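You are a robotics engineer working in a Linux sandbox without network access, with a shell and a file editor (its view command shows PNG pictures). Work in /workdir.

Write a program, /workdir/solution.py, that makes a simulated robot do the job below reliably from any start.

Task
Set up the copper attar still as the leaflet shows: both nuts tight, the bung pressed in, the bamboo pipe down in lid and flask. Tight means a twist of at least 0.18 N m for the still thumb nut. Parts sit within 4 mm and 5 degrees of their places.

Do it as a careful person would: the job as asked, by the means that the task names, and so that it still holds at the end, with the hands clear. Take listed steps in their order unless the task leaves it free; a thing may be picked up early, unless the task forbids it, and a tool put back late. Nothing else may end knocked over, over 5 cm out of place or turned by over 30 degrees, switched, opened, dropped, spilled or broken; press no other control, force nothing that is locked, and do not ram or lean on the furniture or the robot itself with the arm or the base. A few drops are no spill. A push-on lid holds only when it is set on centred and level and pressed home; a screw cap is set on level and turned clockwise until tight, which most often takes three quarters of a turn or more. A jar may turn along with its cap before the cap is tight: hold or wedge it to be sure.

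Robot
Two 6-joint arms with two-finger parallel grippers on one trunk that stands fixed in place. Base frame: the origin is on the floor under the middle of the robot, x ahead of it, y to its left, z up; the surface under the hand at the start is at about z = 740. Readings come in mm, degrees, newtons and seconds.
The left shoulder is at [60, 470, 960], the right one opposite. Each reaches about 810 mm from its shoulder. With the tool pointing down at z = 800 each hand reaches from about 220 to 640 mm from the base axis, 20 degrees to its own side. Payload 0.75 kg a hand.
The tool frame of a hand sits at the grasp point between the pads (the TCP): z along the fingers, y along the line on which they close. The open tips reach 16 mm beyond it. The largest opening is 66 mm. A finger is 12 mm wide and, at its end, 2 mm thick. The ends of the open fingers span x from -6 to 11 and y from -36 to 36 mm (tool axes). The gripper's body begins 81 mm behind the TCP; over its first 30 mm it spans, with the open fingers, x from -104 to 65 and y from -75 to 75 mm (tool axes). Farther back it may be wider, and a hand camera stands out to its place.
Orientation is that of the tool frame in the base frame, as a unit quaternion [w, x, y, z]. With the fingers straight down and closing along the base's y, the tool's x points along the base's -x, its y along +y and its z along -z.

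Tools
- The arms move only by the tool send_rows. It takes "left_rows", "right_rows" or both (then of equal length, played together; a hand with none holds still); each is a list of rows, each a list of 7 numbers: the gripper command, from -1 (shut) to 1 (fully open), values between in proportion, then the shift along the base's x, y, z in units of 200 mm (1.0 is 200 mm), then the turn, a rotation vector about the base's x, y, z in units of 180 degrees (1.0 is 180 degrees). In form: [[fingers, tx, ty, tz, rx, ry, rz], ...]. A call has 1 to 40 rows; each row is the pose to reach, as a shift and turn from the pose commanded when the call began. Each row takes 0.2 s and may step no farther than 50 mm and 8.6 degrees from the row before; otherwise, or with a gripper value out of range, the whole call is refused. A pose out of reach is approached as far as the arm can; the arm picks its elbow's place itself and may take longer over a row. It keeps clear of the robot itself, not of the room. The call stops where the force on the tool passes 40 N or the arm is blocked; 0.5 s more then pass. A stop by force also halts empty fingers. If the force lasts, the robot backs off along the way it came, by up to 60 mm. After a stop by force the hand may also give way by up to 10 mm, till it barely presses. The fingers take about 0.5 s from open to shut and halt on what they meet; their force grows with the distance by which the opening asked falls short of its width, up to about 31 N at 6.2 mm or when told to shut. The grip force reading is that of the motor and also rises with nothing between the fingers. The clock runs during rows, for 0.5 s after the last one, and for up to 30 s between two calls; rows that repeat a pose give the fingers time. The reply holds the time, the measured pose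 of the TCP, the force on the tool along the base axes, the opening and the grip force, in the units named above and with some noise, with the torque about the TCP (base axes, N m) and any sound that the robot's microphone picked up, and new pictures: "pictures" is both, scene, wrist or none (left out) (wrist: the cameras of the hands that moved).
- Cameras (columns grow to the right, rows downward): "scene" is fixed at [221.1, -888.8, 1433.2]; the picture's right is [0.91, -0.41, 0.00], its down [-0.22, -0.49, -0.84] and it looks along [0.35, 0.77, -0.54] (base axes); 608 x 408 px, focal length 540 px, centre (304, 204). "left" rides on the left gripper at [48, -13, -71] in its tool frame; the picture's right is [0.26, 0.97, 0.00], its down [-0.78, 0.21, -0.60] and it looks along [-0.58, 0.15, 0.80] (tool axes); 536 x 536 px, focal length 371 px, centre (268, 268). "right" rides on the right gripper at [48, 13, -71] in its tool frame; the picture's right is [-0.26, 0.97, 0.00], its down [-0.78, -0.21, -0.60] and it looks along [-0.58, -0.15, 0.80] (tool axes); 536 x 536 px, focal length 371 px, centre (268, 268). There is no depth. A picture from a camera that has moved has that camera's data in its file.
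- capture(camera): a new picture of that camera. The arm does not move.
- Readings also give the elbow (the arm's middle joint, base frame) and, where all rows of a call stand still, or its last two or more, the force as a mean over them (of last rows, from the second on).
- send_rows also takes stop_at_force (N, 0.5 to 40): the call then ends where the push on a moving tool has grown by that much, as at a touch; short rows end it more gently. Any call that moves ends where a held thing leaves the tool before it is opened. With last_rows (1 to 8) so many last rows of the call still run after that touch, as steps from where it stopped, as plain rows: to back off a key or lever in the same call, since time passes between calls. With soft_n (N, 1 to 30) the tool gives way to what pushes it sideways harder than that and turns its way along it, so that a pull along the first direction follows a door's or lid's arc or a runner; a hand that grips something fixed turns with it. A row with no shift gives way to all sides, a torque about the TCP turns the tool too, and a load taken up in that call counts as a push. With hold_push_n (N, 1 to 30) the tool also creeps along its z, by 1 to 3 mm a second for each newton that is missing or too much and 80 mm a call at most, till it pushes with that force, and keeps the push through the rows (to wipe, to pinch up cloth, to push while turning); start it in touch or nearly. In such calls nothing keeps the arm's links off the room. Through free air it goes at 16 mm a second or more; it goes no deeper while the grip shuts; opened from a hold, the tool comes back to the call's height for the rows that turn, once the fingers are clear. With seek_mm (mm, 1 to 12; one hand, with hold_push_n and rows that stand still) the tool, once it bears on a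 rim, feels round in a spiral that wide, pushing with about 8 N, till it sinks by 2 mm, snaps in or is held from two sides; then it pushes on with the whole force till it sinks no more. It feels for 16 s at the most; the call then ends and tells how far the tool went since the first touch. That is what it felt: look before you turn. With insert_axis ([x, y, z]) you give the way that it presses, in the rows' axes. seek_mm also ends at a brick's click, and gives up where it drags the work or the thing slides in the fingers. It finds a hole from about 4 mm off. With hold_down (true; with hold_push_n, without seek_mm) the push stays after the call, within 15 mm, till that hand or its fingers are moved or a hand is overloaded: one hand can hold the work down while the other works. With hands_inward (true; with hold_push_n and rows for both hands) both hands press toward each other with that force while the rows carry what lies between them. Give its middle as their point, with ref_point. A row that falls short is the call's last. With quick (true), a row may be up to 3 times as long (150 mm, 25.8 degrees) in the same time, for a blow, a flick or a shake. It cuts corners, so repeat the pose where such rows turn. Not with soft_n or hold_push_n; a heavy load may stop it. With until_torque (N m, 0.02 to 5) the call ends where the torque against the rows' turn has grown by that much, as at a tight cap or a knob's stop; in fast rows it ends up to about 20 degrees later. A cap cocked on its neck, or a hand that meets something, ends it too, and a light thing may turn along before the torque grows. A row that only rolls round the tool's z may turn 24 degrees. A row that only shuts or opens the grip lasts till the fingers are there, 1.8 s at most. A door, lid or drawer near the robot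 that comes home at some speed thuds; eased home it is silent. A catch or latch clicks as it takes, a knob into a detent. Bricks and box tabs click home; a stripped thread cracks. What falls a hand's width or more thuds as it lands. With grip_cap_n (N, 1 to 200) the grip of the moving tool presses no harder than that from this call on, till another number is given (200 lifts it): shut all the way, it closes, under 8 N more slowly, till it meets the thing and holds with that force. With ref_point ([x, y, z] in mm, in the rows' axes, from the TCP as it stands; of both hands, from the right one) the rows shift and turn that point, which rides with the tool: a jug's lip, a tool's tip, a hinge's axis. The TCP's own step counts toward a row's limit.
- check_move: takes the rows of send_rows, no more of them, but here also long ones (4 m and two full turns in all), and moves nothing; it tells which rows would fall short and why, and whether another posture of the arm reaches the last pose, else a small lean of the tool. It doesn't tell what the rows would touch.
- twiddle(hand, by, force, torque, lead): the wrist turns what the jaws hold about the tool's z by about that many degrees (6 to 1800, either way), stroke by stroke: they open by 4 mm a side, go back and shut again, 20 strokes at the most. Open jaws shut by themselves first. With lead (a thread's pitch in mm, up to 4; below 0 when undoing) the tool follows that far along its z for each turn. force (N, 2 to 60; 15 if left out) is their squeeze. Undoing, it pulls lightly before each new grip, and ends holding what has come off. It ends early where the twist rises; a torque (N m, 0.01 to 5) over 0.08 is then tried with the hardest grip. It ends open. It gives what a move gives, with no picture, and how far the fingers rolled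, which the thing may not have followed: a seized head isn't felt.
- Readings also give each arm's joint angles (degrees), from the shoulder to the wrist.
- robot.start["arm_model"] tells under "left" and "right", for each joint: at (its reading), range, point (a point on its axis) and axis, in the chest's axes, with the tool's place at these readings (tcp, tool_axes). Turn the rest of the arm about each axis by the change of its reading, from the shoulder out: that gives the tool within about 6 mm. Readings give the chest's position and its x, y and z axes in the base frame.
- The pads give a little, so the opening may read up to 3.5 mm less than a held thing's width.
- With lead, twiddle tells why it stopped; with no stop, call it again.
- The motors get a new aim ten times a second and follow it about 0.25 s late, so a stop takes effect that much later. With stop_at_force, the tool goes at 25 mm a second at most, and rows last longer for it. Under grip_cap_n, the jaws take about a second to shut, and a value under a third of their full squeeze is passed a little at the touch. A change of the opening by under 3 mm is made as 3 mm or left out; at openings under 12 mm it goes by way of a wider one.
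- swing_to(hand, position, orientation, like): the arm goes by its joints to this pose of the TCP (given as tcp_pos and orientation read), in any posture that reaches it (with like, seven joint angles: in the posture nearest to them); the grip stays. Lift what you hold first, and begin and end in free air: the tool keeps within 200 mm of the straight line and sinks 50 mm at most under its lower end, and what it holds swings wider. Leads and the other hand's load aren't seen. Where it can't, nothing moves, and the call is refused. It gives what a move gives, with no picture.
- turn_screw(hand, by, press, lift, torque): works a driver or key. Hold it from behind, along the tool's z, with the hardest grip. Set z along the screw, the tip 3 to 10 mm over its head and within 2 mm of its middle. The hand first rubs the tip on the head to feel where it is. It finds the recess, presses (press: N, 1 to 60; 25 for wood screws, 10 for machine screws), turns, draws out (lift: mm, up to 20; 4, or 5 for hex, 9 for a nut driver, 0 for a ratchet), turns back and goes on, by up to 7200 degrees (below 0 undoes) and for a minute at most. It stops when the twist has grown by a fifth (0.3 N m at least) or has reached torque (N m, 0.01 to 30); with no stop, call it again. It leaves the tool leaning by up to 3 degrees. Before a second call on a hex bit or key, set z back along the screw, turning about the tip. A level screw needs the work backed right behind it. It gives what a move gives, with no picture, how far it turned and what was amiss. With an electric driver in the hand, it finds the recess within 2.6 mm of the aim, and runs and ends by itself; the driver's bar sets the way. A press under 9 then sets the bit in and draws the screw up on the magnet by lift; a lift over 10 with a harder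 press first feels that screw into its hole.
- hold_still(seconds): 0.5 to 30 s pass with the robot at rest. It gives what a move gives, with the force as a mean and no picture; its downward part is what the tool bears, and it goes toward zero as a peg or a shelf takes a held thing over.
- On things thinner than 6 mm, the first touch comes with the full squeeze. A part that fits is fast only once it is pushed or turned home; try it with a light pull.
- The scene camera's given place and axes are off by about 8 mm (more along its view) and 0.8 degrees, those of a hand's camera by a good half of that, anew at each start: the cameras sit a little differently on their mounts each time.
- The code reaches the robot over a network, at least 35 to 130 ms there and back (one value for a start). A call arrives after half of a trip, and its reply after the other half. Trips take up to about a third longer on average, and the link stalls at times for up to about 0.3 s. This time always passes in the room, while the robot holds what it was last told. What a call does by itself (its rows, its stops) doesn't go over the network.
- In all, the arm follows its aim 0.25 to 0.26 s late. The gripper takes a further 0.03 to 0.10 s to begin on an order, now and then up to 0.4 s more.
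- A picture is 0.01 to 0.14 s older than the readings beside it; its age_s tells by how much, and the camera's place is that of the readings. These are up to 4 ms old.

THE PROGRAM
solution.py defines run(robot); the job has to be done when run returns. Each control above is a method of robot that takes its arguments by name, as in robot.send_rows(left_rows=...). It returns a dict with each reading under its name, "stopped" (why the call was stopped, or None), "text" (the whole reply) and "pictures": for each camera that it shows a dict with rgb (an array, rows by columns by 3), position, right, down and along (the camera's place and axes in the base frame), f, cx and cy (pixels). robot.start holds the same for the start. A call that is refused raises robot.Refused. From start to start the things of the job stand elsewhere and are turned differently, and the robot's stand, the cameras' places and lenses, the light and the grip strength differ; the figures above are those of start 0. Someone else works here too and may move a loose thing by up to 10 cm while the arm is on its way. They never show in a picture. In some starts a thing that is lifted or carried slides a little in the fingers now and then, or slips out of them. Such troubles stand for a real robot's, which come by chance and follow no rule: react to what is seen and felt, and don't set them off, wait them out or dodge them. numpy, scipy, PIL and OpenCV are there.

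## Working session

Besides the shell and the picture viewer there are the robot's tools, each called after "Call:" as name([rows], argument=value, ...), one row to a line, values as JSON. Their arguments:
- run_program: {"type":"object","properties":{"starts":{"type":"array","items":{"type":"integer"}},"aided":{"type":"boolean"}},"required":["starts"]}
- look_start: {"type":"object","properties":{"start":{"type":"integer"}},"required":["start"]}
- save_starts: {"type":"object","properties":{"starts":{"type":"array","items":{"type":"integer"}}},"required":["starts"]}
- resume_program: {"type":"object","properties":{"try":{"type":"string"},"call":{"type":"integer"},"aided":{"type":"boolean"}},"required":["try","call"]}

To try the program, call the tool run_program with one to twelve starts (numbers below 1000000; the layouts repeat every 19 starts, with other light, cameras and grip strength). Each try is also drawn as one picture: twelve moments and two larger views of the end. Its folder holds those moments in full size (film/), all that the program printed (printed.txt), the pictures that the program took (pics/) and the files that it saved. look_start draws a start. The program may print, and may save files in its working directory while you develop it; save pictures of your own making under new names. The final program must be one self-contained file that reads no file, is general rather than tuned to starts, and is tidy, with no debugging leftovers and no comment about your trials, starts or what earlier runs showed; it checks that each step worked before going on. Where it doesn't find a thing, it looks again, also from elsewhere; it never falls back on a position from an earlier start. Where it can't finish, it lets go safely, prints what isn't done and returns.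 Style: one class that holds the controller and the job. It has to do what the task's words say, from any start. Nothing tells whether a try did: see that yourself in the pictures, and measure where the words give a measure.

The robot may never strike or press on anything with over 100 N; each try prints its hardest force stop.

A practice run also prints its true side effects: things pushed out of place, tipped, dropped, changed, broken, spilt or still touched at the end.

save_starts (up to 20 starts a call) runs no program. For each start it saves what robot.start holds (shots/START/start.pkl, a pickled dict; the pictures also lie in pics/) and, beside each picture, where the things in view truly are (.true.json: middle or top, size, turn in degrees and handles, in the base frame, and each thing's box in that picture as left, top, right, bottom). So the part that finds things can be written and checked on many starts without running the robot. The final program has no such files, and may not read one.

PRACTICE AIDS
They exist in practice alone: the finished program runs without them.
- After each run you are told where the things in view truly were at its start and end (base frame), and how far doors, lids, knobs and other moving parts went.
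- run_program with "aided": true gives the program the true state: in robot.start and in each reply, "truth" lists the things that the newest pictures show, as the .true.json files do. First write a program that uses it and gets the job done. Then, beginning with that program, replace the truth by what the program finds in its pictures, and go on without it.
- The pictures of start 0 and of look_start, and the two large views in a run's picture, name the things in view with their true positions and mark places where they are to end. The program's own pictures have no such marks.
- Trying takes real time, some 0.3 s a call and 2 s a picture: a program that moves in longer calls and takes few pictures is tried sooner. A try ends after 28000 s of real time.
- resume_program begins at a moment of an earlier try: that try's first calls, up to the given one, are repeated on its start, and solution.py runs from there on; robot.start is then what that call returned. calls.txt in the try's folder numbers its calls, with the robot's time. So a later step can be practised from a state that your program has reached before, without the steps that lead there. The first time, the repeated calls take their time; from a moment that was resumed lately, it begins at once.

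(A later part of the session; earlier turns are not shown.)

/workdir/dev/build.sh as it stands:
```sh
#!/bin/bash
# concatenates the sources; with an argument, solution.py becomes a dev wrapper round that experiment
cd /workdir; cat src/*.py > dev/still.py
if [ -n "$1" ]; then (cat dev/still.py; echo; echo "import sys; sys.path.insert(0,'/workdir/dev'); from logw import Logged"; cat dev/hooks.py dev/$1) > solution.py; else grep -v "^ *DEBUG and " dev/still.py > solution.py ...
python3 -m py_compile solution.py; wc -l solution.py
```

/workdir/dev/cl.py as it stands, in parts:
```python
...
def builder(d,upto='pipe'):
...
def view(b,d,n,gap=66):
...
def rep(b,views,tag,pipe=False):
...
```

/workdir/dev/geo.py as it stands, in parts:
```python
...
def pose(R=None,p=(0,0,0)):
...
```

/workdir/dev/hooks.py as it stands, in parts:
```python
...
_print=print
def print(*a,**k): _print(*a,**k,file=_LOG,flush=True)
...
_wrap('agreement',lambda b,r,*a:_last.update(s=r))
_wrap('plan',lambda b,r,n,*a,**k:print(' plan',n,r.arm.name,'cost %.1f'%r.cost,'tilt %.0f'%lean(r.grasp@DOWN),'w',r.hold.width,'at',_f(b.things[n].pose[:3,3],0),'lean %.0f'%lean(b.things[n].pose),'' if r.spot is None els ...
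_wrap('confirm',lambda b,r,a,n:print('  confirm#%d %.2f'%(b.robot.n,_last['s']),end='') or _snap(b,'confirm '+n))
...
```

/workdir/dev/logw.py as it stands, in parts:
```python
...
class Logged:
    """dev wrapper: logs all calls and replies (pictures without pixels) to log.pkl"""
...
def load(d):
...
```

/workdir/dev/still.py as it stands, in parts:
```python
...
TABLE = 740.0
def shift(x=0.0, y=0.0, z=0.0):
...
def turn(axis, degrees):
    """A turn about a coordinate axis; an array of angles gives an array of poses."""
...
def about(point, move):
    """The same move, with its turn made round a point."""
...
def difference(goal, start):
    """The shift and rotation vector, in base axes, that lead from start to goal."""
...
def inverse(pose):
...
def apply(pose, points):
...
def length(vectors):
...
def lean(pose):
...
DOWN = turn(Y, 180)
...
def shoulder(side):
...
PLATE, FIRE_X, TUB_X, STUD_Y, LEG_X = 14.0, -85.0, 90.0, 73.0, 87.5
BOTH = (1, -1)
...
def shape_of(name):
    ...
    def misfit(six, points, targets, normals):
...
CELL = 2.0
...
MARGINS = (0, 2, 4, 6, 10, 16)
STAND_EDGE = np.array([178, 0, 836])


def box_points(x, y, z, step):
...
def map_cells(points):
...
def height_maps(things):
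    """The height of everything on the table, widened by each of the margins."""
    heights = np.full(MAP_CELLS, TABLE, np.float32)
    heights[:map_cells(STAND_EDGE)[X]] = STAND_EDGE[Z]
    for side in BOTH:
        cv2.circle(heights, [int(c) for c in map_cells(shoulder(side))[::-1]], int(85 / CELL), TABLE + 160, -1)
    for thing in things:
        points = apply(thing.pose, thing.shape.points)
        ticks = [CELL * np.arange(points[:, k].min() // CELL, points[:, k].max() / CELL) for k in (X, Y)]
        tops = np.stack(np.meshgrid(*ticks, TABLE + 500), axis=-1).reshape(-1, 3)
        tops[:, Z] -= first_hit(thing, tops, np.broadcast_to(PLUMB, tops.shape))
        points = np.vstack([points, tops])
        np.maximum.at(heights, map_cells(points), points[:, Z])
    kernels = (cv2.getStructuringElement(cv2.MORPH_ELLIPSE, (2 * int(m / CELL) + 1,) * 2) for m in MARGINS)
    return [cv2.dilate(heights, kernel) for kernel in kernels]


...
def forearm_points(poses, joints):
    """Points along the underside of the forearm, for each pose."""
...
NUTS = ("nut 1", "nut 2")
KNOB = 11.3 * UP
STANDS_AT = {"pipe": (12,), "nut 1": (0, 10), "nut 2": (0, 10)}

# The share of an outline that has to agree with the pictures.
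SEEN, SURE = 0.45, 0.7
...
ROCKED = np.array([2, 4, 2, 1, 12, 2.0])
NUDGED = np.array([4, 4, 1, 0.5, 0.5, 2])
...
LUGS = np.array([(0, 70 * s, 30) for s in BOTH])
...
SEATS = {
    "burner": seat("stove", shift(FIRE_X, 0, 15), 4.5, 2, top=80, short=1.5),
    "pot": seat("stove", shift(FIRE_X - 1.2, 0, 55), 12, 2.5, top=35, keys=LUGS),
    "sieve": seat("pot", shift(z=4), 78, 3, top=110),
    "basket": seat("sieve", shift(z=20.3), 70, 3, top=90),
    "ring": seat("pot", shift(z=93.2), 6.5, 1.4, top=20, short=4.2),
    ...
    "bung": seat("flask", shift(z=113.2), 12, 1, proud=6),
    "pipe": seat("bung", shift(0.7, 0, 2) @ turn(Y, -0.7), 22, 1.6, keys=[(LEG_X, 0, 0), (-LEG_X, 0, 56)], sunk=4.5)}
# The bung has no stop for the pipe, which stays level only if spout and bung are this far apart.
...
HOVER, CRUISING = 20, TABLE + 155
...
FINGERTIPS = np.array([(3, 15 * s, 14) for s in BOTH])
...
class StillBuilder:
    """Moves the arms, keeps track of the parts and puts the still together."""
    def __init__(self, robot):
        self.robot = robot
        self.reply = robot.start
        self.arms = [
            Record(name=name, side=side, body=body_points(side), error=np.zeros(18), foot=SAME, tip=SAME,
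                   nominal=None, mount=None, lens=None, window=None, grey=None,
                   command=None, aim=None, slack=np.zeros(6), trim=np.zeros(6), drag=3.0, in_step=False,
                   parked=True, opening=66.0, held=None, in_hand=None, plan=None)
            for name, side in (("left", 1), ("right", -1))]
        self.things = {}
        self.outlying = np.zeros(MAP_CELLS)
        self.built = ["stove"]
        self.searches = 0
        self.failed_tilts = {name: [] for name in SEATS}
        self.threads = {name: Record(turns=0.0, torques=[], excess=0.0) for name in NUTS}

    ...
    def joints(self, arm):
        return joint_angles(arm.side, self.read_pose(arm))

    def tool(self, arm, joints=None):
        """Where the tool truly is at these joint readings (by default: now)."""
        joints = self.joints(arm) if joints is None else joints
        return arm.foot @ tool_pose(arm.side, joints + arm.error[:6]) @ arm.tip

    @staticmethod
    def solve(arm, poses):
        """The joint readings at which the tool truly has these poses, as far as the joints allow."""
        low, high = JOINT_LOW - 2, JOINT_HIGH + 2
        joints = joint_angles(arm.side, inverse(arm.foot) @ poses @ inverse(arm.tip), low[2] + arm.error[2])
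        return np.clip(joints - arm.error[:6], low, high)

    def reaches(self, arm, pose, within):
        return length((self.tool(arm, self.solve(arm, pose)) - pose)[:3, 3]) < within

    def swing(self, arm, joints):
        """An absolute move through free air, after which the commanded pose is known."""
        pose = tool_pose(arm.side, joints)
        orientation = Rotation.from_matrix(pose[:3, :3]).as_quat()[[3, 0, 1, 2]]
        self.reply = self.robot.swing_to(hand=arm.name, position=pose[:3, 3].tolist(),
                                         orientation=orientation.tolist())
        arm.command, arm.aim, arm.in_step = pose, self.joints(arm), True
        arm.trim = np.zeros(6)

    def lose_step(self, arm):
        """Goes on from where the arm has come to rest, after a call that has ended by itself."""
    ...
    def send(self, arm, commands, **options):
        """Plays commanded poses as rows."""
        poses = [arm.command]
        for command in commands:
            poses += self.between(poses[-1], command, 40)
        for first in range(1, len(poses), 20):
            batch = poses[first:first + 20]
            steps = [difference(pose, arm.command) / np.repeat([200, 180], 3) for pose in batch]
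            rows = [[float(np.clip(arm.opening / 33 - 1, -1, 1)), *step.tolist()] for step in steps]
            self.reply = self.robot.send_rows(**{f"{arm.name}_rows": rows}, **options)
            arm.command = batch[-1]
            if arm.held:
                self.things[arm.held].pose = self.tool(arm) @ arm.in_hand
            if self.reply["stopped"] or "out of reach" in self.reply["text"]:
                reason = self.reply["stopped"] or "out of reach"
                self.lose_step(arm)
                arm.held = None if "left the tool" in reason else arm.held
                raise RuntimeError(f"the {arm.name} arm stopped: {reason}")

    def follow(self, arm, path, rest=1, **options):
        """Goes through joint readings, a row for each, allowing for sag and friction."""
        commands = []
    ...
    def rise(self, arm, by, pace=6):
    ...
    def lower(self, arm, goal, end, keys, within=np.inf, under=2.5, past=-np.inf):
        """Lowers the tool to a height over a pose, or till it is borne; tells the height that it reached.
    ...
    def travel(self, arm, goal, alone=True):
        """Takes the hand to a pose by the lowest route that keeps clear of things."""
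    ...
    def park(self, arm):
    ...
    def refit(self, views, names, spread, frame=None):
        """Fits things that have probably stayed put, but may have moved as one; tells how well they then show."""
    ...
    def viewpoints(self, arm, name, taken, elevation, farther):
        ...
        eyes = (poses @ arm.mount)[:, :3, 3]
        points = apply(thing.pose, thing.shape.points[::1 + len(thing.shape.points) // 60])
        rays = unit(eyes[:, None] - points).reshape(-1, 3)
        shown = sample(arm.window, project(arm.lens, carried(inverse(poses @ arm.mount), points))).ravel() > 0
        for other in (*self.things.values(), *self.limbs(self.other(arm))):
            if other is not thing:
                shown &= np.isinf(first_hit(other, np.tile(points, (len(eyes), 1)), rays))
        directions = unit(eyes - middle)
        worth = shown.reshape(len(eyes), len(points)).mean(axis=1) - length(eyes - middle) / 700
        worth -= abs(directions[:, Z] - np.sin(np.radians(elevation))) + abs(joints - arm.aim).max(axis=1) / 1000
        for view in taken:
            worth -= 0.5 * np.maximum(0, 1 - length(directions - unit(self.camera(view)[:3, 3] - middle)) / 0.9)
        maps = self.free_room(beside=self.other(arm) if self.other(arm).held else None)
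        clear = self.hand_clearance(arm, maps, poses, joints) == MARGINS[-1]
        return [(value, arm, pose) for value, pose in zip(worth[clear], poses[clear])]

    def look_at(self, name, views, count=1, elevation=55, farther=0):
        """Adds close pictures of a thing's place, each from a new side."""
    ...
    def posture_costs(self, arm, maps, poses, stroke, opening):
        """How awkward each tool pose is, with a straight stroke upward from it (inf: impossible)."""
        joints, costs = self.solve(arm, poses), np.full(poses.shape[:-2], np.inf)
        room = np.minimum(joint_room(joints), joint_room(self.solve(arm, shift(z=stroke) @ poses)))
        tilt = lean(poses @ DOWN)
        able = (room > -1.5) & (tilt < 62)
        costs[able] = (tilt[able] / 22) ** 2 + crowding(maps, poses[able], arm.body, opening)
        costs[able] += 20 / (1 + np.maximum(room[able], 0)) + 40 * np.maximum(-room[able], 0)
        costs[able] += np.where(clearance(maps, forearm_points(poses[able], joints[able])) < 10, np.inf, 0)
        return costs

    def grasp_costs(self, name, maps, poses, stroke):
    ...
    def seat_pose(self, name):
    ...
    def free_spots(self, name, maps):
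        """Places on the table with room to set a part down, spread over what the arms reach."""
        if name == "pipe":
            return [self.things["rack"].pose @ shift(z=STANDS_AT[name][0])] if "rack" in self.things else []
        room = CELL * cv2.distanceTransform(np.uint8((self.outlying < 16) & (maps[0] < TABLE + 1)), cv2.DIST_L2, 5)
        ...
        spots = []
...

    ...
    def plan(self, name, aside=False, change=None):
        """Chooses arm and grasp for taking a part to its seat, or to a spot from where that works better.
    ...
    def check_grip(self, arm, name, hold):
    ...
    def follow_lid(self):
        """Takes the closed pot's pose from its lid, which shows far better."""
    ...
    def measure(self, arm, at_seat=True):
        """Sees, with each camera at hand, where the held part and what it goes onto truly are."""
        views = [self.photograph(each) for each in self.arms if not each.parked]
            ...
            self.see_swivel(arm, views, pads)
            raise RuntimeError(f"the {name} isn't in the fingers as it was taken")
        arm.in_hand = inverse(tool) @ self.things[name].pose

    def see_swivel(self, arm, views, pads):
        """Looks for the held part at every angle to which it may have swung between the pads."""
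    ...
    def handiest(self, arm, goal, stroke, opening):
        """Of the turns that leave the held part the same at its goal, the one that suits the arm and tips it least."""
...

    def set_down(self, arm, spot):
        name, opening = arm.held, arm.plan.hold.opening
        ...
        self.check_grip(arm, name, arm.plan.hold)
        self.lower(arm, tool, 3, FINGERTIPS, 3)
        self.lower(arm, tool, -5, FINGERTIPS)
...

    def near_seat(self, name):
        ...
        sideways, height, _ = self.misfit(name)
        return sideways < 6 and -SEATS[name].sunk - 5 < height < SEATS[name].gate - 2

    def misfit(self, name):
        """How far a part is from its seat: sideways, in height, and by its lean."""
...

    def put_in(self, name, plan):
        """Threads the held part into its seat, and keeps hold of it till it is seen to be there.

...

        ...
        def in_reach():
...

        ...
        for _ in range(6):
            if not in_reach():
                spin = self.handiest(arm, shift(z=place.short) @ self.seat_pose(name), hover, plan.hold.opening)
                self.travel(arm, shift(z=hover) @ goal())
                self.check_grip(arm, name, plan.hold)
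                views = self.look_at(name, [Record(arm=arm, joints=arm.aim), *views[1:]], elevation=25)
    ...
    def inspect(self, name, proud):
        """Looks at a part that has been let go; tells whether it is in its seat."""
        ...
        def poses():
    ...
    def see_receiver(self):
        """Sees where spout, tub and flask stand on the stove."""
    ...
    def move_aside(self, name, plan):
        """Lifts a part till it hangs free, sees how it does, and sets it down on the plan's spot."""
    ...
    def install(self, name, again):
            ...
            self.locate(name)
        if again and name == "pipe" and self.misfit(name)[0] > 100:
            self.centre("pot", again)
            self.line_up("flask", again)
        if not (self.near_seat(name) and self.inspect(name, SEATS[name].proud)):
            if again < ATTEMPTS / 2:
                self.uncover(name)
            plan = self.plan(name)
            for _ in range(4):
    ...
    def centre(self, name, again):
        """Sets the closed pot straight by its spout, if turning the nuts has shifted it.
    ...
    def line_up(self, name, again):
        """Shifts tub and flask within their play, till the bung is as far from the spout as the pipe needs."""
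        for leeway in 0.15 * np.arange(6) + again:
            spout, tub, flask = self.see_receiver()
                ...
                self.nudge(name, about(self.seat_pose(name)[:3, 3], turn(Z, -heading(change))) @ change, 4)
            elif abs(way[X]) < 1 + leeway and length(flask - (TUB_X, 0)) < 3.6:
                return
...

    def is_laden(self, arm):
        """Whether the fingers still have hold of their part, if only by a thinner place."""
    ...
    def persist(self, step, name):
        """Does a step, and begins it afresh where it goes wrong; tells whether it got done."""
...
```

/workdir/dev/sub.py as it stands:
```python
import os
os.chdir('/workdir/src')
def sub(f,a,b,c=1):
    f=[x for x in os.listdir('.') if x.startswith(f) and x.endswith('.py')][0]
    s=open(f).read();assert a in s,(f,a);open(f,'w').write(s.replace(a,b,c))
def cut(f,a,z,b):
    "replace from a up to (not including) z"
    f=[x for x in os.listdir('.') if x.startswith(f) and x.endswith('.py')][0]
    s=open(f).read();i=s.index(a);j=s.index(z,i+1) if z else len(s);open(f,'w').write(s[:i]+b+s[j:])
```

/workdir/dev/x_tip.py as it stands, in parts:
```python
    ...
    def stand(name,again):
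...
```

View /workdir/v/m.png

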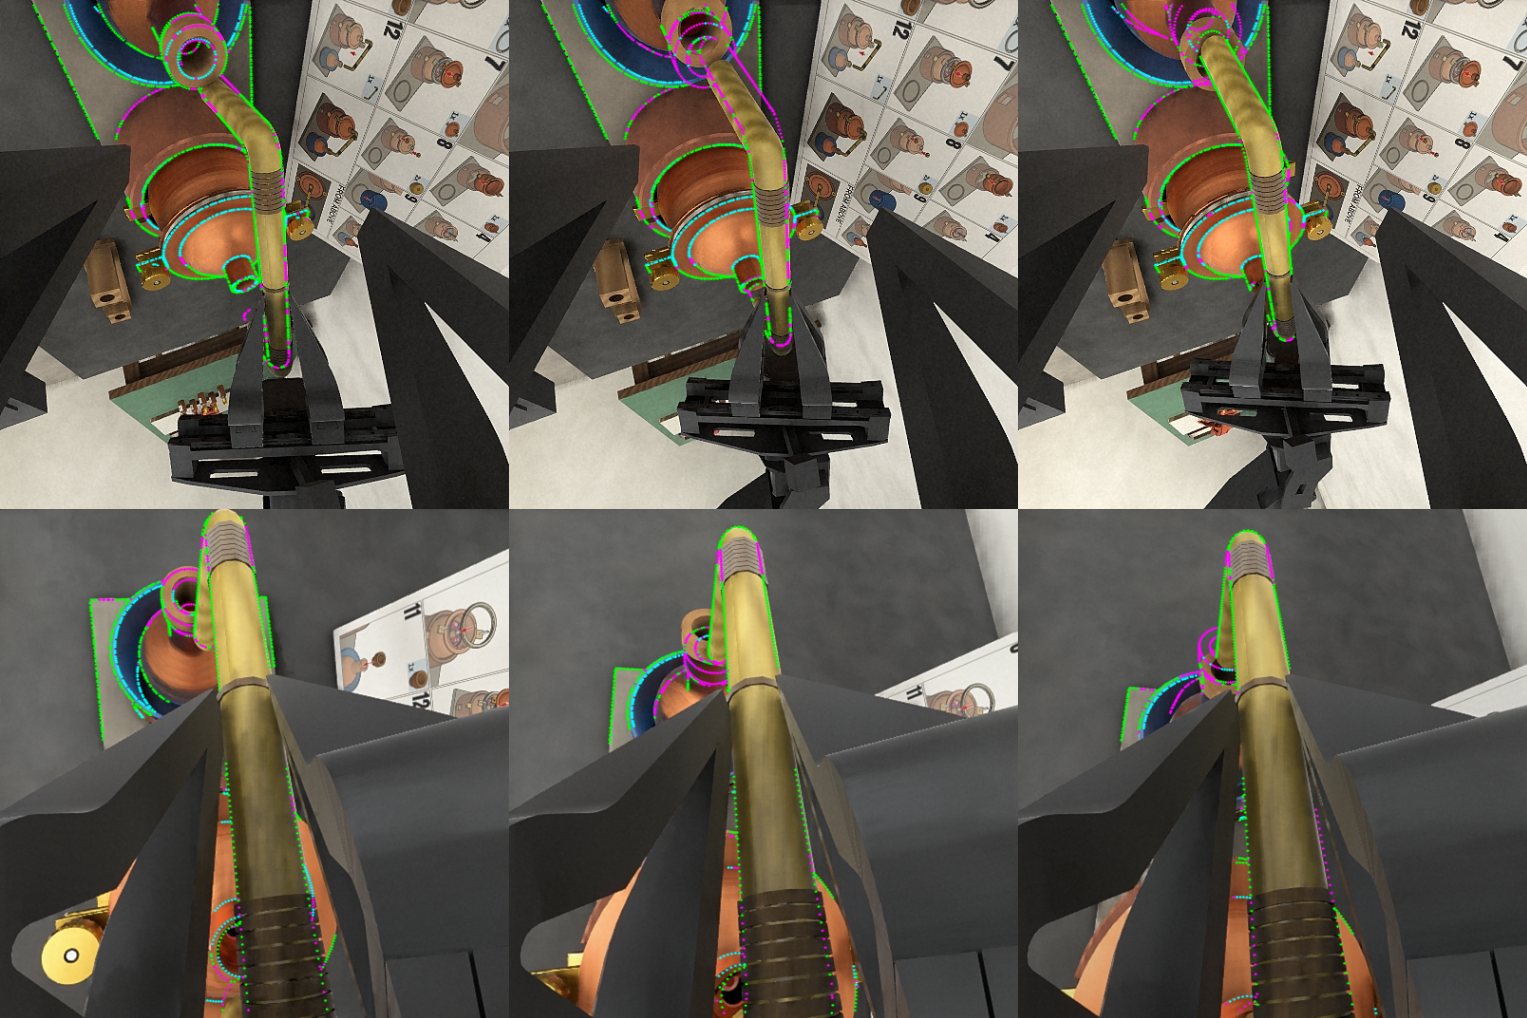

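```bash
cd /workdir/dev; cat > s6.py <<'E'
from cl import *
b=builder('070_start218');d='065_start218'
T=[(1140,1142,1147),(1179,1182,1185),(1217,1219,1224),(1251,1253,1259),(1289,1292,1295),(1324,1327,1331),(1379,1381,1384),(1441,1443,1446),(1479,1481,1484),(1530,1532,1537)]
G=[1158,1195,1235,1270,1302,1340,1394,1455,1492,1547]
for t,g in zip(T,G):
    for n in ('tub','flask','bung'): b.things[n].pose=b.seat_pose(n)
    rep(b,[view(b,d,n) for n in t],t[0]);v=view(b,d,g);p=b.tool(v.arm,v.joints)
    print('     z',[(n,round(b.things[n].pose[2,3],1),round(float(lean(b.things[n].pose)),1)) for n in('tub','flask')],'grip',v.arm.name,(inverse(b.things['stove'].pose)@p)[:3,3],'tilt %.0f'%lean(p@DOWN),'y',(inverse(b.things['stove'].pose)@p)[:3,1],v.joints.round())
E
python3 s6.py; sed -n '1440,1462p' ../runs/065_start218/calls.txt | tr '\n' ';'; grep -h "span" ../runs/058*/dev.txt ../runs/066*/dev.txt | sed 's/.*span/span/' | head -50
```

```text
1140 [0.9, 0.86, 0.68, 0.84] ('lid', array([-85.4,   1.2])) ('tub', array([89.8, -0.9])) ('flask', array([90.1, -1.8])) ('bung', array([90. , -1.8])) span 175.4
     z [('tub', np.float64(753.7), 0.7), ('flask', np.float64(758.2), 0.0)] grip right [116. -54.  89.] tilt 9 y [-0.4  0.9  0.1] [ 45.  33.  88.   1.  51. 112.]
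1179 [0.9, 0.92, 0.78, 0.89] ('lid', array([-85.4,   1. ])) ('tub', array([89.9,  0.4])) ('flask', array([90.7,  1.3])) ('bung', array([90.7,  1.5])) span 176.1
     z [('tub', np.float64(754.0), 0.1), ('flask', np.float64(758.3), 0.0)] grip right [122.9 -49.   88.9] tilt 10 y [ 0.6 -0.8 -0.1] [ 47.  33.  87.  -8.  53. -74.]
1217 [0.89, 0.88, 0.72, 0.83] ('lid', array([-85.2,   1.3])) ('tub', array([89.7, -0.7])) ('flask', array([89.3,  0.7])) ('bung', array([89.2,  0.7])) span 174.4
     z [('tub', np.float64(753.9), 0.1), ('flask', np.float64(758.2), 0.1)] grip right [128.  -47.7  87.5] tilt 7 y [ 0.7 -0.7 -0.1] [ 44.  33.  88.  -0.  52. -87.]
1251 [0.89, 0.88, 0.69, 0.82] ('lid', array([-85.4,   1.7])) ('tub', array([88.6, -0.6])) ('flask', array([89., -0.])) ('bung', array([88.9,  0. ])) span 174.2
     z [('tub', np.float64(753.9), 0.3), ('flask', np.float64(758.1), 0.1)] grip right [115.2 -53.3  89.3] tilt 9 y [-0.4  0.9  0.1] [ 45.  33.  88.   1.  51. 112.]
1289 [0.91, 0.91, 0.75, 0.85] ('lid', array([-85.4,   1. ])) ('tub', array([88.9,  0. ])) ('flask', array([89.4,  1. ])) ('bung', array([89.5,  1.2])) span 174.8
     z [('tub', np.float64(753.9), 0.1), ('flask', np.float64(758.0), 0.1)] grip right [110.4 -55.8  88.7] tilt 8 y [-0.3  0.9  0.1] [ 48.  35.  85.  -6.  55. 124.]
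1324 [0.93, 0.9, 0.81, 0.87] ('lid', array([-85.2,   1.1])) ('tub', array([91.9,  0.2])) ('flask', array([90.7,  1.3])) ('bung', array([90.7,  1.4])) span 175.9
     z [('tub', np.float64(753.8), 0.1), ('flask', np.float64(758.1), 0.1)] grip right [ 92.2  -2.9 138. ] tilt 5 y [1. 0. 0.] [  44.   43.   60.   -3.   75. -134.]
1379 [0.87, 0.85, 0.77, 0.85] ('lid', array([-85.1,   1.3])) ('tub', array([92.2,  0.2])) ('flask', array([93.6, -0.5])) ('bung', array([93.6, -0.4])) span 178.6
     z [('tub', np.float64(753.8), 0.2), ('flask', np.float64(758.1), 0.2)] grip right [ 94.8  -4.7 137.4] tilt 4 y [1. 0. 0.] [  44.   42.   61.   -3.   75. -135.]
1441 [0.88, 0.87, 0.76, 0.48] ('lid', array([-85.1,   1.5])) ('tub', array([92. ,  0.7])) ('flask', array([94.3,  3.6])) ('bung', array([ 92.8, -13.8])) span 178.5
     z [('tub', np.float64(753.7), 0.2), ('flask', np.float64(761.7), 9.1)] grip right [ 92.  -14.6 140.3] tilt 11 y [ 1. -0. -0.] [  47.   37.   70.   -9.   66. -127.]
1479 [0.91, 0.87, 0.74, 0.85] ('lid', array([-84.6,   1.5])) ('tub', array([92.1,  0.7])) ('flask', array([93.7,  1. ])) ('bung', array([93.7,  1.1])) span 178.3
     z [('tub', np.float64(753.7), 0.2), ('flask', np.float64(758.0), 0.2)] grip right [ 92.8   2.4 139.7] tilt 6 y [-0.5 -0.8 -0. ] [ 42.  41.  62.   1.  71. -14.]
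1530 [0.89, 0.88, 0.75, 0.85] ('lid', array([-84.8,   1.6])) ('tub', array([91.8,  0.9])) ('flask', array([90.3,  1.4])) ('bung', array([90.2,  1.5])) span 175.0
     z [('tub', np.float64(753.6), 0.3), ('flask', np.float64(758.0), 0.2)] grip right [ 330.4 -104.   115.7] tilt 30 y [-0.1  1.  -0. ] [  7.   9. 128.  41.  50.  66.]
1440 2574.2 s send_rows;1441 2575.2 s send_rows;1442 2576.2 s send_rows;1443 2577.2 s send_rows;1444 2578.2 s send_rows;1445 2579.2 s send_rows;1446 2580.2 s send_rows;1447 2581.1 s send_rows;1448 2582.1 s send_rows;1449 2583.1 s send_rows;1450 2584.1 s send_rows;1451 2585.1 s send_rows;1452 2586.1 s send_rows;1453 2587.0 s send_rows;1454 2588.9 s send_rows;1455 2590.0 s send_rows;1456 2591.4 s send_rows;1457 2594.0 s send_rows;1458 2597.0 s send_rows;1459 2597.9 s swing_to;1460 2601.4 s send_rows;1461 2601.4 s capture;1462 2604.9 s send_rows;span [-85.9   2.6] [91.3 -1.1] [92.1 -1. ]
span [-85.5   2.5] [91.3 -1. ] [92.4 -1.1]
span [-84.2   2.1] [91.   0.7] [91.6  1.3]
span [-84.3   2.2] [90.9  0.7] [92.2 -0.1]
span [-85.6  -0.3] [89.3 -1.2] [89.9 -1.1]
span [-85.8  -1. ] [92.3  0.5] [92.2 -0.5]
span [-86.2   0.1] [91.7 -0.7] [92.5 -0.1]
span [-86.1   0.9] [92.  1.] [93.   1.1]
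span [-85.9  -1. ] [92.1  0.4] [93.1  0.1]
span [-86.6  -0.7] [91.4  1.1] [92.9  1.2]
span [-86.4   0.4] [90.8 -0.6] [91.7 -0.8]
span [-86.9  -0.1] [91.3  1. ] [92.3  0.9]
span [-85.9   2.2] [91.4  0.2] [91.6 -0.8]
```

```bash
cd /workdir; for d in runs/05[0-9]_* runs/066_*; do [ -f $d/dev.txt ] && grep -q "set up" $d/dev.txt && echo $d $(grep "span" $d/dev.txt | tail -1 | sed 's/.*span/span/') $(sed -n '/saved insta_pipe/,$p' $d/dev.txt | grep -o "misfit.*" | tr '\n' ';'); done | cut -c1-200; sed -n '/saved line_/,$p' runs/066_start220/dev.txt | cut -c1-330; for d in runs/058_*; do sed -n '/saved line_/,/saved insta_pipe/p' $d/dev.txt | grep "confirm\|span" | sed 's/.*span/span/;s/.*confirm#[0-9]* [0-9.]*//' | cut -c1-330; echo; done
```

```text
runs/050_start57 span [-85.9 -0.3] [91.2 1. ] [92.5 0.2] misfit 380.4 z-126.3 t0.7;misfit 0.8 z1.0 t0.6;misfit 0.7 z-2.6 t1.3;
runs/050_start69 span [-84.6 0.3] [91.4 -1. ] [92.6 -0.8] misfit 342.1 z-125.8 t0.7;misfit 0.6 z0.6 t1.0;misfit 2.5 z-5.0 t2.8;
runs/050_start71 span [-84.7 0.7] [92.2 0.9] [93.2 1.2] misfit 399.0 z-125.6 t0.7;misfit 0.8 z-1.2 t0.3;misfit 1.0 z-2.9 t1.0;
runs/050_start75 span [-87.2 0.5] [91.6 -1. ] [92. 0.6] misfit 380.6 z-126.0 t0.7;misfit 1.5 z-0.1 t1.0;misfit 0.4 z-1.4 t0.4;
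runs/050_start86 span [-85.2 1. ] [91.5 -0.1] [93.3 0. ] misfit 345.7 z-125.7 t0.7;misfit 1.0 z-0.4 t0.7;misfit 0.9 z-1.7 t0.6;
runs/050_start94 span [-85.7 0.8] [91. -0.6] [92. -0.1] misfit 379.1 z-125.9 t0.7;misfit 1.2 z-0.0 t0.8;misfit 1.2 z-1.8 t0.8;
runs/052_start100 span [-86.1 0.1] [91.6 -1.6] [91.6 -0.2] misfit 421.1 z-126.8 t0.7;misfit 0.5 z-1.2 t0.4;misfit 0.9 z-3.0 t1.7;
runs/052_start103 span [-84.1 -0.2] [91.2 -0.7] [91.8 -0.5] misfit 357.5 z-126.2 t0.7;misfit 1.2 z-1.8 t0.5;misfit 2.6 z-3.3 t2.4;
runs/052_start106 span [-85.5 1.3] [91.3 0.3] [91.8 1.3] misfit 324.5 z-125.4 t0.7;misfit 0.4 z0.3 t0.1;misfit 2.2 z-4.7 t2.4;
runs/052_start108 span [-84.9 1. ] [91. -0.8] [92.3 -0.8] misfit 350.1 z-125.9 t0.7;misfit 0.9 z-2.2 t0.2;misfit 1.2 z-3.5 t1.6;
runs/052_start110 span [-85.2 -1.3] [90.8 0.3] [92.4 0.8] misfit 379.9 z-117.2 t0.7;misfit 1.2 z0.2 t1.0;misfit 1.3 z-4.2 t1.3;
runs/052_start72 span [-85.5 -0.8] [92.6 0. ] [91.6 -0.4] misfit 380.0 z-117.2 t0.7;misfit 0.4 z-1.2 t0.7;misfit 1.7 z-4.0 t1.5;
runs/052_start96 span [-86.5 0.7] [91.6 0.3] [92.8 0.8] misfit 381.7 z-125.6 t0.7;misfit 0.7 z-1.8 t0.5;misfit 0.9 z-2.6 t0.6;
runs/052_start97 span [-87.2 1.1] [90.9 -0.9] [92.1 1. ] misfit 373.4 z-126.6 t0.7;misfit 0.7 z-0.7 t0.7;misfit 0.4 z-2.3 t0.7;
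runs/052_start99 span [-86.3 0.8] [91.7 -0. ] [91.9 0.4] misfit 347.0 z-125.8 t0.7;misfit 1.0 z-0.7 t0.3;misfit 0.9 z-2.5 t0.7;
runs/053_start100 span [-85.9 -1.3] [91.4 0.2] [92.4 0.9] misfit 421.6 z-126.8 t0.7;misfit 0.6 z-0.1 t0.5;misfit 0.7 z-3.5 t1.2;
runs/053_start111 span [-84.8 0.5] [92. 0.6] [92.3 1.9] misfit 358.5 z-125.1 t0.7;misfit 0.6 z-0.2 t0.3;misfit 0.8 z-3.2 t1.5;
runs/053_start112 span [-88.4 0.3] [89.8 -0.9] [91.2 -1.2] misfit 346.8 z-125.6 t0.7;misfit 1.4 z0.4 t0.6;misfit 0.2 z-1.0 t0.1;
runs/053_start113 span [-86.3 0.6] [92. -0.2] [93.2 0.3] misfit 379.3 z-125.7 t0.7;misfit 1.1 z-1.5 t0.4;misfit 0.6 z-1.9 t0.4;
runs/053_start120 span [-85.4 1.5] [92.7 0.5] [92.4 1.1] misfit 370.6 z-126.2 t0.7;misfit 1.0 z0.7 t0.5;misfit 1.8 z-4.4 t2.0;
runs/054_start110 span [-84.6 1. ] [91.5 2.3] [91.8 1.4] misfit 379.1 z-117.6 t0.7;misfit 1.9 z-4.3 t1.0;misfit 0.8 z-4.8 t1.6;
runs/055_start114 span [-86.4 0.7] [90.8 1.2] [92.1 0.6] misfit 380.7 z-126.1 t0.7;misfit 0.8 z-1.5 t0.2;misfit 0.8 z-2.8 t0.8;
runs/055_start117 span [-84.5 1.3] [90.9 -1.2] [92.2 -1.1] misfit 360.7 z-126.1 t0.7;misfit 1.2 z-1.1 t0.7;misfit 1.0 z-3.8 t1.5;
runs/055_start123 span [-84.7 1.1] [92.4 0.5] [91.8 1.6] misfit 330.9 z-125.8 t0.7;misfit 3.6 z0.8 t0.2;misfit 2.2 z0.4 t0.1;misfit 331.1 z-125.6 t1.0;misfit 1.4 z-1.7 t0.7;misfit 1.3 z-3.3 t1.5;
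runs/055_start125 span [-85.2 -0.7] [92. -0.6] [92.5 -0.7] misfit 324.0 z-125.6 t0.7;misfit 0.8 z0.1 t0.1;misfit 0.9 z-2.2 t0.7;
runs/055_start128 span [-83.5 2.5] [91.3 0.3] [92.3 1.5] misfit 398.8 z-125.7 t0.7;misfit 1.0 z-0.6 t0.0;misfit 2.4 z-5.7 t3.2;
runs/056_start121 span [-85.5 0.3] [91.6 -0.4] [91.8 -0.8] misfit 370.7 z-125.6 t0.7;misfit 1.2 z-0.1 t0.1;misfit 1.3 z-3.6 t1.9;
runs/056_start122 span [-87. -0.2] [90.6 -0.4] [91.8 -1.2] misfit 358.2 z-126.4 t0.7;misfit 4.3 z21.1 t0.5;misfit 1.1 z0.8 t0.4;misfit 1.1 z-2.0 t1.5;
runs/056_start124 span [-86.3 1.2] [90.9 0.3] [91.5 1.1] misfit 347.2 z-125.6 t0.7;misfit 0.6 z0.1 t0.5;misfit 1.6 z-4.2 t2.2;
runs/056_start126 span [-86.8 0.7] [91.6 -1.2] [92.6 -1.3] misfit 343.1 z-126.0 t0.7;misfit 0.5 z0.2 t0.4;misfit 0.2 z-1.1 t0.4;
runs/056_start128 span [-84.7 1. ] [91.1 0.3] [92.2 -0. ] misfit 399.4 z-125.8 t0.7;misfit 1.2 z-1.6 t0.1;misfit 0.6 z-3.0 t0.9;
runs/056_start129 span [-85.7 0.3] [91.3 1.2] [91.8 0.5] misfit 378.8 z-117.3 t0.7;misfit 0.4 z-0.2 t0.0;misfit 1.1 z-3.9 t1.2;
runs/056_start132 span [-85.5 0.8] [90.5 -0.4] [91.6 0.4] misfit 379.4 z-126.1 t0.7;misfit 0.7 z-0.7 t0.6;misfit 1.4 z-4.0 t2.5;
runs/056_start135 span [-87.3 0.4] [90.4 0.5] [90.7 0.7] misfit 374.9 z-125.8 t0.7;misfit 0.5 z-0.9 t0.6;misfit 0.6 z-1.7 t0.8;
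runs/056_start143 span [-85.1 0.1] [90.9 -0.1] [92. -0.7] misfit 345.5 z-125.5 t0.7;misfit 1.0 z-0.4 t0.2;misfit 1.5 z-3.6 t1.9;
runs/058_start155 span [-85.5 2.5] [91.3 -1. ] [92.4 -1.1] misfit 361.2 z-125.7 t0.7;misfit 5.7 z6.8 t0.9;misfit 2.7 z0.7 t0.2;misfit 0.2 z0.3 t0.0;misfit 361.6 z-118.7 t5.6;misfit 1.0 z-1.6 t0.6;misf
runs/058_start166 span [-84.3 2.2] [90.9 0.7] [92.2 -0.1] misfit 398.9 z-125.9 t0.7;misfit 0.5 z-0.6 t0.4;misfit 1.0 z-3.7 t1.6;
runs/058_start167 span [-85.8 -1. ] [92.3 0.5] [92.2 -0.5] misfit 380.1 z-117.4 t0.7;misfit 1.3 z0.4 t0.7;misfit 1.2 z-3.1 t1.1;
runs/058_start173 span [-86.2 0.1] [91.7 -0.7] [92.5 -0.1] misfit 372.4 z-126.0 t0.7;misfit 1.2 z0.1 t0.4;misfit 1.2 z-3.1 t1.3;
runs/058_start174 span [-86.1 0.9] [92. 1.] [93. 1.1] misfit 361.5 z-126.4 t0.7;misfit 1.0 z0.6 t0.6;misfit 0.9 z-2.1 t0.8;
runs/058_start178 span [-85.9 -1. ] [92.1 0.4] [93.1 0.1] misfit 371.4 z-125.5 t0.7;misfit 1.1 z-1.6 t0.1;misfit 0.4 z-2.1 t0.7;
runs/058_start179 span [-86.6 -0.7] [91.4 1.1] [92.9 1.2] misfit 358.7 z-125.8 t0.7;misfit 0.4 z-0.2 t0.7;misfit 0.6 z-1.6 t0.3;
runs/058_start181 span [-86.4 0.4] [90.8 -0.6] [91.7 -0.8] misfit 346.4 z-125.3 t0.7;misfit 0.5 z-1.1 t0.6;misfit 0.9 z-3.1 t1.1;
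runs/058_start183 span [-86.9 -0.1] [91.3 1. ] [92.3 0.9] misfit 343.7 z-125.6 t0.7;misfit 0.6 z0.9 t0.6;misfit 0.8 z-1.4 t0.6;
runs/066_start220 span [-85.9 2.2] [91.4 0.2] [91.6 -0.8] misfit 0.5 z-0.6 t0.2;misfit 0.5 z-2.1 t0.9;
== saved line__flask call 1047 t=2007 cpu 175
  stove [0.9, 0.87]  lid [0.87, 0.84]  tub [0.81, 0.8]  flask [0.84, 0.81]  span [-85.9   2.2] [91.4  0.2] [91.6 -0.8]
  misfit 1.5 z0.2 t0.0

== saved insta_pipe call 1054 t=2024 cpu 179
 plan pipe right cost 2.3 tilt 15 w 16 at (397,-384,752) lean 0 
  confirm#1057 0.74 34.0/1.4 18.4/1.3 9.9/0.8 8.2/0.4 6.1/1.0 |  confirm#1063 0.76 2.0/1.0 0.2/1.1 0.1/1.2 -0.7/0.5 |  gap 14.6
  lid [0.93, 0.87]  bung [0.86, 0.85]  pipe [0.66, 0.71]  hold#1077 (0.6,0.5,-1.2,-1.8,0.1,0.3)
 37.4/3.1 32.3/0.7 30.0/0.9 |  lid [0.91, 0.88]  bung [0.85, 0.84]  pipe [0.75, 0.72]  hold#1082 (0.6,0.6,-1.0,-1.7,0.1,0.3)
 27.4/0.9 24.0/0.7 | 19.8/0.5 4.1/1.0 4.1/1.0 2.7/0.6 -0.7/0.5 |  lid [0.93, 0.9]  bung [0.85, 0.83]  pipe [0.76, 0.73]  hold#1091 (0.5,0.5,-1.2,-1.7,0.4,0.4)
  misfit 0.5 z-0.6 t0.2
  lid [0.89, 0.87]  bung [0.86, 0.84]  pipe [0.81, 0.79]  misfit 0.5 z-2.1 t0.9
  inspect#1101 0.82 True
The still is set up.
span [-85.9   2.6] [91.3 -1.1] [92.1 -1. ]

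span [-84.2   2.1] [91.   0.7] [91.6  1.3]
span [-84.3   2.2] [90.9  0.7] [92.2 -0.1]

span [-85.6  -0.3] [89.3 -1.2] [89.9 -1.1]
span [-85.8  -1. ] [92.3  0.5] [92.2 -0.5]

span [-86.2   0.1] [91.7 -0.7] [92.5 -0.1]

span [-86.1   0.9] [92.  1.] [93.   1.1]

span [-85.9  -1. ] [92.1  0.4] [93.1  0.1]

span [-86.6  -0.7] [91.4  1.1] [92.9  1.2]

span [-86.4   0.4] [90.8 -0.6] [91.7 -0.8]

span [-86.9  -0.1] [91.3  1. ] [92.3  0.9]
```

```bash
cd /workdir/dev; python3 - <<'E'
from sub import *
sub('d_','''    for side in BOTH:
        cv2.circle(heights, [int(c) for c in map_cells(shoulder(side))[::-1]], int(85 / CELL), TABLE + 160, -1)
''','''    for side, (radius, top) in itertools.product(BOTH, PEDESTAL):
        cv2.circle(heights, [int(c) for c in map_cells(shoulder(side))[::-1]], int(radius / CELL), top, -1)
''')
sub('d_','''STAND_EDGE = np.array([178, 0, 836])
''','''STAND_EDGE = np.array([178, 0, 836])
PEDESTAL = ((110, 870), (90, 1000))  # radius and top of the flange and the column under each arm
''')
sub('e_','''parked=True, opening=66.0, held=None, in_hand=None, plan=None)''','''parked=True, opening=66.0, held=None, in_hand=None, plan=None, unreached=[])''')
sub('f_','''                reason = self.reply["stopped"] or "out of reach"
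                self.lose_step(arm)
                arm.held = None if "left the tool" in reason else arm.held
''','''                reason = self.reply["stopped"] or "out of reach"
                if "left the tool" in reason:
                    arm.held = None
                else:
                    arm.unreached.append(arm.aim)
                self.lose_step(arm)
''')
sub('f_','''    def swing(self, arm, joints):''','''    @staticmethod
    def failures_near(arm, joints):
        """For each posture, how often the arm has been stopped on its way to one like it."""
        return sum(abs(joints - posture).max(axis=-1) < 20 for posture in arm.unreached)

    def swing(self, arm, joints):''')
sub('h_','''forearm_points(poses[able], joints[able])) < 10, np.inf, 0)
        return costs
''','''forearm_points(poses[able], joints[able])) < 10, np.inf, 0)
        return costs + 10 * self.failures_near(arm, joints) ** 2
''')
sub('g_','''        worth = shown.reshape(len(eyes), len(points)).mean(axis=1) - length(eyes - middle) / 700
''','''        worth = shown.reshape(len(eyes), len(points)).mean(axis=1) - length(eyes - middle) / 700
        worth -= self.failures_near(arm, joints)
''')
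sub('h_','''            if not in_reach():
                continue
''','''            if not in_reach():
                continue
            self.clear_seat(arm)
''')
sub('h_','''    def put_in(self, name, plan):''','''    def clear_seat(self, arm):
        """Lifts a part that hangs so askew over its seat that it would knock against it as it is levelled."""
        place, offset = SEATS[arm.held], inverse(self.seat_pose(arm.held)) @ self.things[arm.held].pose
        spare = (apply(offset, place.keys) - place.keys)[:, Z].min() - place.top
        if spare < 8:
            self.rise(arm, HOVER - spare)

    def put_in(self, name, plan):''')
cut('h_','    def set_down(self, arm, spot):','        self.lower(arm, tool, 3, FINGERTIPS, 3)','''    def aim_at_rack(self, arm):
        """Brings the legs of the held pipe just over the rack's holes; tells where the pipe is to stand."""
        self.look_at("pipe", [Record(arm=arm, joints=arm.aim)], elevation=30, farther=40)
        self.refit(self.measure(arm, at_seat=False), ["rack"], NUDGED)
        spot = self.things["rack"].pose @ IN_RACK
        self.lower(arm, spot @ inverse(arm.in_hand), HOVER, apply(arm.in_hand, SEATS["pipe"].keys), 0.8)
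        return spot

    def set_down(self, arm, spot):
        name, opening = arm.held, arm.plan.hold.opening
        spot = spot @ self.handiest(arm, spot, HOVER, opening)
        self.travel(arm, shift(z=HOVER + 10) @ spot @ inverse(arm.in_hand))
        self.check_grip(arm, name, arm.plan.hold)
        if name == "pipe" and "rack" in self.things and length(difference(spot, self.things["rack"].pose)) < 25:
            spot = self.aim_at_rack(arm)
        tool = spot @ inverse(arm.in_hand)
''')
sub('h_','''self.things["rack"].pose @ shift(z=STANDS_AT[name][0])]''','''self.things["rack"].pose @ IN_RACK]''')
sub('e_','''"nut 2": (0, 10)}
''','''"nut 2": (0, 10)}
IN_RACK = shift(z=STANDS_AT["pipe"][0])
''')
sub('h_','''-SEATS[name].sunk - 5 < height''','''-4 * SEATS[name].sunk - 5 < height''')
sub('e_','sunk=4.5','sunk=2.5')
sub('i_','''        if again and name == "pipe" and self.misfit(name)[0] > 100:
            self.centre("pot", again)
            self.line_up("flask", again)
        if not (self.near_seat(name) and self.inspect(name, SEATS[name].proud)):
''','''        if not (self.near_seat(name) and self.inspect(name, SEATS[name].proud)):
            if again and name == "pipe":
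                self.restore_span(name, again)
''')
sub('i_','''0.15 * np.arange(6) + again:''','''0.1 * np.arange(6) + again / 4:''')
sub('i_','''length(flask - (TUB_X, 0)) < 3.6:''','''length(flask - (TUB_X, 0)) < 3.6 + min(leeway, 0.3):''')
sub('i_','''    def is_laden(self, arm):''','''    def restore_span(self, name, again):
        """Sets spout and bung apart again. A pipe that has sunk between them first goes back to its rack."""
        sideways, height, _ = self.misfit(name)
        if sideways < 20 and height < 0 and "rack" in self.things:
            self.move_aside(name, self.plan(name, aside=True))
        if self.misfit(name)[0] > 100:
            self.centre("pot", again / 2)
            self.line_up("flask", again)

    def is_laden(self, arm):''')
E
cat > x_span.py <<'E'
def run(robot):
    global NUTS
    b=StillBuilder(Logged(robot))
    b.persist(b.get_ready,'parts')
    def see_pot():
        views = b.look_at("pot", [], 2, 35)
        for name in ("ring", "lid"): b.things[name].pose = b.seat_pose(name)
        b.refit(views, ["stove"], NUDGED)
        b.refit(views, ["lid", "pot", "ring"], ROCKED, b.things["pot"].pose @ shift(*LUGS.mean(axis=0)))
        b.refit(views, ["lid"], NUDGED);b.follow_lid()
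    b.centre=lambda *a: see_pot()
    keep=SEATS['tub'].at,SEATS['flask'].at
    SEATS['tub'].at,SEATS['flask'].at=shift(TUB_X-0.3,0,14),shift(-1.0,0,4)
    for n in ('pot','ring','lid','tub','flask','bung'):
        if not b.persist(b.install,n): return
    SEATS['tub'].at,SEATS['flask'].at=keep
    b.persist(b.press_home,'bung');print(' span0',b.see_receiver())
    _print('pipe',b.persist(b.install,'pipe'))
    for a in b.arms*2: b.park(a)
E
cd ..; bash dev/build.sh x_span.py; awk 'length>120' dev/still.py | grep -v DEBUG; sed -n '/^def difference/,/^def /p' src/a_math.py; sed -n 104,112p src/b_parts.py
```

```text
2295 solution.py
def difference(goal, start):
    """The shift and rotation vector, in base axes, that lead from start to goal."""
    return np.r_[goal[:3, 3] - start[:3, 3], rotation_vector(goal @ inverse(start))]


def partway(start, goal, share):
                                (50.2, 5.7), (50.2, 2.3)])),
    rack=solid(
        360, block(WOOD, (-110, 110), (-25, 25), (0, 10)),
        block(WOOD, (-18, 18), (-18, 18), (10, 84), shift(-LEG_X)),
        block(WOOD, (-18, 18), (-18, 18), (10, 27.5), shift(LEG_X))),
    pipe=solid(
        360, cane((-LEG_X, 56), (-LEG_X, 98), True), cane((-LEG_X, 98), (-77.5, 106.1)),
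        cane((-77.5, 106.1), (80, 77)), cane((80, 77), (LEG_X, 68)), cane((LEG_X, 0), (LEG_X, 68), True)),
    sieve=solid(
Traceback (most recent call last):
  File "<stdin>", line 11, in <module>
  File "/workdir/dev/sub.py", line 5, in sub
    s=open(f).read();assert a in s,(f,a);open(f,'w').write(s.replace(a,b,c))
                            ^^^^^^
AssertionError: ('e_job_data.py', 'parked=True, opening=66.0, held=None, in_hand=None, plan=None)')
```

```bash
cd /workdir/dev; python3 - <<'E'
from sub import *
sub('f_','''parked=True, opening=66.0, held=None, in_hand=None, plan=None)''','''parked=True, opening=66.0, held=None, in_hand=None, plan=None, unreached=[])''')
sub('f_','''                reason = self.reply["stopped"] or "out of reach"
                self.lose_step(arm)
                arm.held = None if "left the tool" in reason else arm.held
''','''                reason = self.reply["stopped"] or "out of reach"
                if "left the tool" in reason:
                    arm.held = None
                else:
                    arm.unreached.append(arm.aim)
                self.lose_step(arm)
''')
sub('f_','''    def swing(self, arm, joints):''','''    @staticmethod
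    def failures_near(arm, joints):
        """For each posture, how often the arm has been stopped on its way to one like it."""
        return sum(abs(joints - posture).max(axis=-1) < 20 for posture in arm.unreached)

    def swing(self, arm, joints):''')
sub('h_','''forearm_points(poses[able], joints[able])) < 10, np.inf, 0)
        return costs
''','''forearm_points(poses[able], joints[able])) < 10, np.inf, 0)
        return costs + 10 * self.failures_near(arm, joints) ** 2
''')
sub('g_','''        worth = shown.reshape(len(eyes), len(points)).mean(axis=1) - length(eyes - middle) / 700
''','''        worth = shown.reshape(len(eyes), len(points)).mean(axis=1) - length(eyes - middle) / 700
        worth -= self.failures_near(arm, joints)
''')
sub('h_','''            if not in_reach():
                continue
''','''            if not in_reach():
                continue
            self.clear_seat(arm)
''')
sub('h_','''    def put_in(self, name, plan):''','''    def clear_seat(self, arm):
        """Lifts a part that hangs so askew over its seat that it would knock against it as it is levelled."""
        place, offset = SEATS[arm.held], inverse(self.seat_pose(arm.held)) @ self.things[arm.held].pose
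        spare = (apply(offset, place.keys) - place.keys)[:, Z].min() - place.top
        if spare < 8:
            self.rise(arm, HOVER - spare)

    def put_in(self, name, plan):''')
cut('h_','    def set_down(self, arm, spot):','        self.lower(arm, tool, 3, FINGERTIPS, 3)','''    def aim_at_rack(self, arm):
        """Brings the legs of the held pipe just over the rack's holes; tells where the pipe is to stand."""
        self.look_at("pipe", [Record(arm=arm, joints=arm.aim)], elevation=30, farther=40)
        self.refit(self.measure(arm, at_seat=False), ["rack"], NUDGED)
        spot = self.things["rack"].pose @ IN_RACK
        self.lower(arm, spot @ inverse(arm.in_hand), HOVER, apply(arm.in_hand, SEATS["pipe"].keys), 0.8)
        return spot

    def set_down(self, arm, spot):
        name, opening = arm.held, arm.plan.hold.opening
        spot = spot @ self.handiest(arm, spot, HOVER, opening)
        self.travel(arm, shift(z=HOVER + 10) @ spot @ inverse(arm.in_hand))
        self.check_grip(arm, name, arm.plan.hold)
        if name == "pipe" and "rack" in self.things and length(difference(spot, self.things["rack"].pose)) < 25:
            spot = self.aim_at_rack(arm)
        tool = spot @ inverse(arm.in_hand)
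''')
sub('h_','''as it was taken")
        arm.in_hand = inverse(tool) @ self.things[name].pose
''','''as it was taken")
        arm.in_hand = inverse(tool) @ self.things[name].pose
        return views
''')
sub('h_','''what it goes onto truly are."""''','''what it goes onto are; gives the pictures."""''')
sub('h_','''self.things["rack"].pose @ shift(z=STANDS_AT[name][0])]''','''self.things["rack"].pose @ IN_RACK]''')
sub('e_','''"nut 2": (0, 10)}
''','''"nut 2": (0, 10)}
IN_RACK = shift(z=STANDS_AT["pipe"][0])
''')
sub('h_','''-SEATS[name].sunk - 5 < height''','''-4 * SEATS[name].sunk - 5 < height''')
sub('e_','sunk=4.5','sunk=2.5')
sub('i_','''        if again and name == "pipe" and self.misfit(name)[0] > 100:
            self.centre("pot", again)
            self.line_up("flask", again)
        if not (self.near_seat(name) and self.inspect(name, SEATS[name].proud)):
''','''        if not (self.near_seat(name) and self.inspect(name, SEATS[name].proud)):
            if again and name == "pipe":
                self.restore_span(name, again)
''')
sub('i_','''0.15 * np.arange(6) + again:''','''0.1 * np.arange(6) + again / 4:''')
sub('i_','''length(flask - (TUB_X, 0)) < 3.6:''','''length(flask - (TUB_X, 0)) < 3.6 + min(leeway, 0.3):''')
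sub('i_','''    def is_laden(self, arm):''','''    def restore_span(self, name, again):
        """Sets spout and bung apart again. A pipe that has sunk between them first goes back to its rack."""
        sideways, height, _ = self.misfit(name)
        if sideways < 20 and height < 0 and "rack" in self.things:
            self.move_aside(name, self.plan(name, aside=True))
        if self.misfit(name)[0] > 100:
            self.centre("pot", again / 2)
            self.line_up("flask", again)

    def is_laden(self, arm):''')
E
cd ..; bash dev/build.sh x_span.py; awk 'length>120' dev/still.py | grep -v DEBUG; cd dev; cat > s7.py <<'E'
from cl import *
import glob
from logw import load
for d in sorted(glob.glob('/workdir/runs/058_*'))+['/workdir/runs/070_start224']:
    b=builder(d.split('/')[-1])
    for a in b.arms: a.unreached=[np.zeros(6)]
    b.things['pipe'].pose=b.seat_pose('pipe')@about([-LEG_X,0,56],turn(Y,6))
    try:
        p=b.plan('pipe',aside=True);print(d[-8:],p.arm.name,'%.1f'%p.cost,p.grasp[:3,3],np.round(b.misfit('pipe'),1),b.near_seat('pipe'),shape_of('pipe').radius)
    except RuntimeError as e: print(d,e)
E
python3 s7.py; grep -l "seek" ../runs/05[68]*/dev.txt | head -3; python3 - <<'E'
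import pickle,glob
n=0
for d in sorted(glob.glob('/workdir/runs/05[5-8]*/log.pkl')):
    f=open(d,'rb')
    while n<3:
        try: e=pickle.load(f)
        except Exception: break
        if 'seek_mm' in e[2]: print(d,e[3]['stopped']);n+=1
E
```

```text
2332 solution.py
start155 right 31.0 [49.3  0.  89. ] [ 6.8 -9.   6. ] False 111.19568324976129
start166 right 21.6 [ 6.2 -2.5 97.6] [ 6.8 -9.   6. ] False 111.19568324976129
start167 right 29.8 [-11.7   0.8  96.3] [ 6.8 -9.   6. ] False 111.19568324976129
start173 right 7.7 [ 3.   0.  99.1] [ 6.8 -9.   6. ] False 111.19568324976129
start174 right 31.2 [49.3  0.  89. ] [ 6.8 -9.   6. ] False 111.19568324976129
start178 right 17.1 [ 8.3  0.  97.4] [ 6.8 -9.   6. ] False 111.19568324976129
start179 right 15.6 [ 7.3  0.  97.8] [ 6.8 -9.   6. ] False 111.19568324976129
start181 right 20.4 [ 5.1 -2.5 97.7] [ 6.8 -9.   6. ] False 111.19568324976129
start183 right 7.7 [ 3.   0.  99.1] [ 6.8 -9.   6. ] False 111.19568324976129
start224 right 30.2 [-11.7   0.8  96.3] [ 6.8 -9.   6. ] False 111.19568324976129
/workdir/runs/055_start123/log.pkl stopped in row 5 (left hand): it sank and bears again, or is held from two sides; the commanded pose is now the measured one
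/workdir/runs/056_start121/log.pkl stopped in row 5 (left hand): it sank and bears again, or is held from two sides; the commanded pose is now the measured one
/workdir/runs/056_start122/log.pkl stopped in row 5 (left hand): it sank and bears again, or is held from two sides; the commanded pose is now the measured one
```

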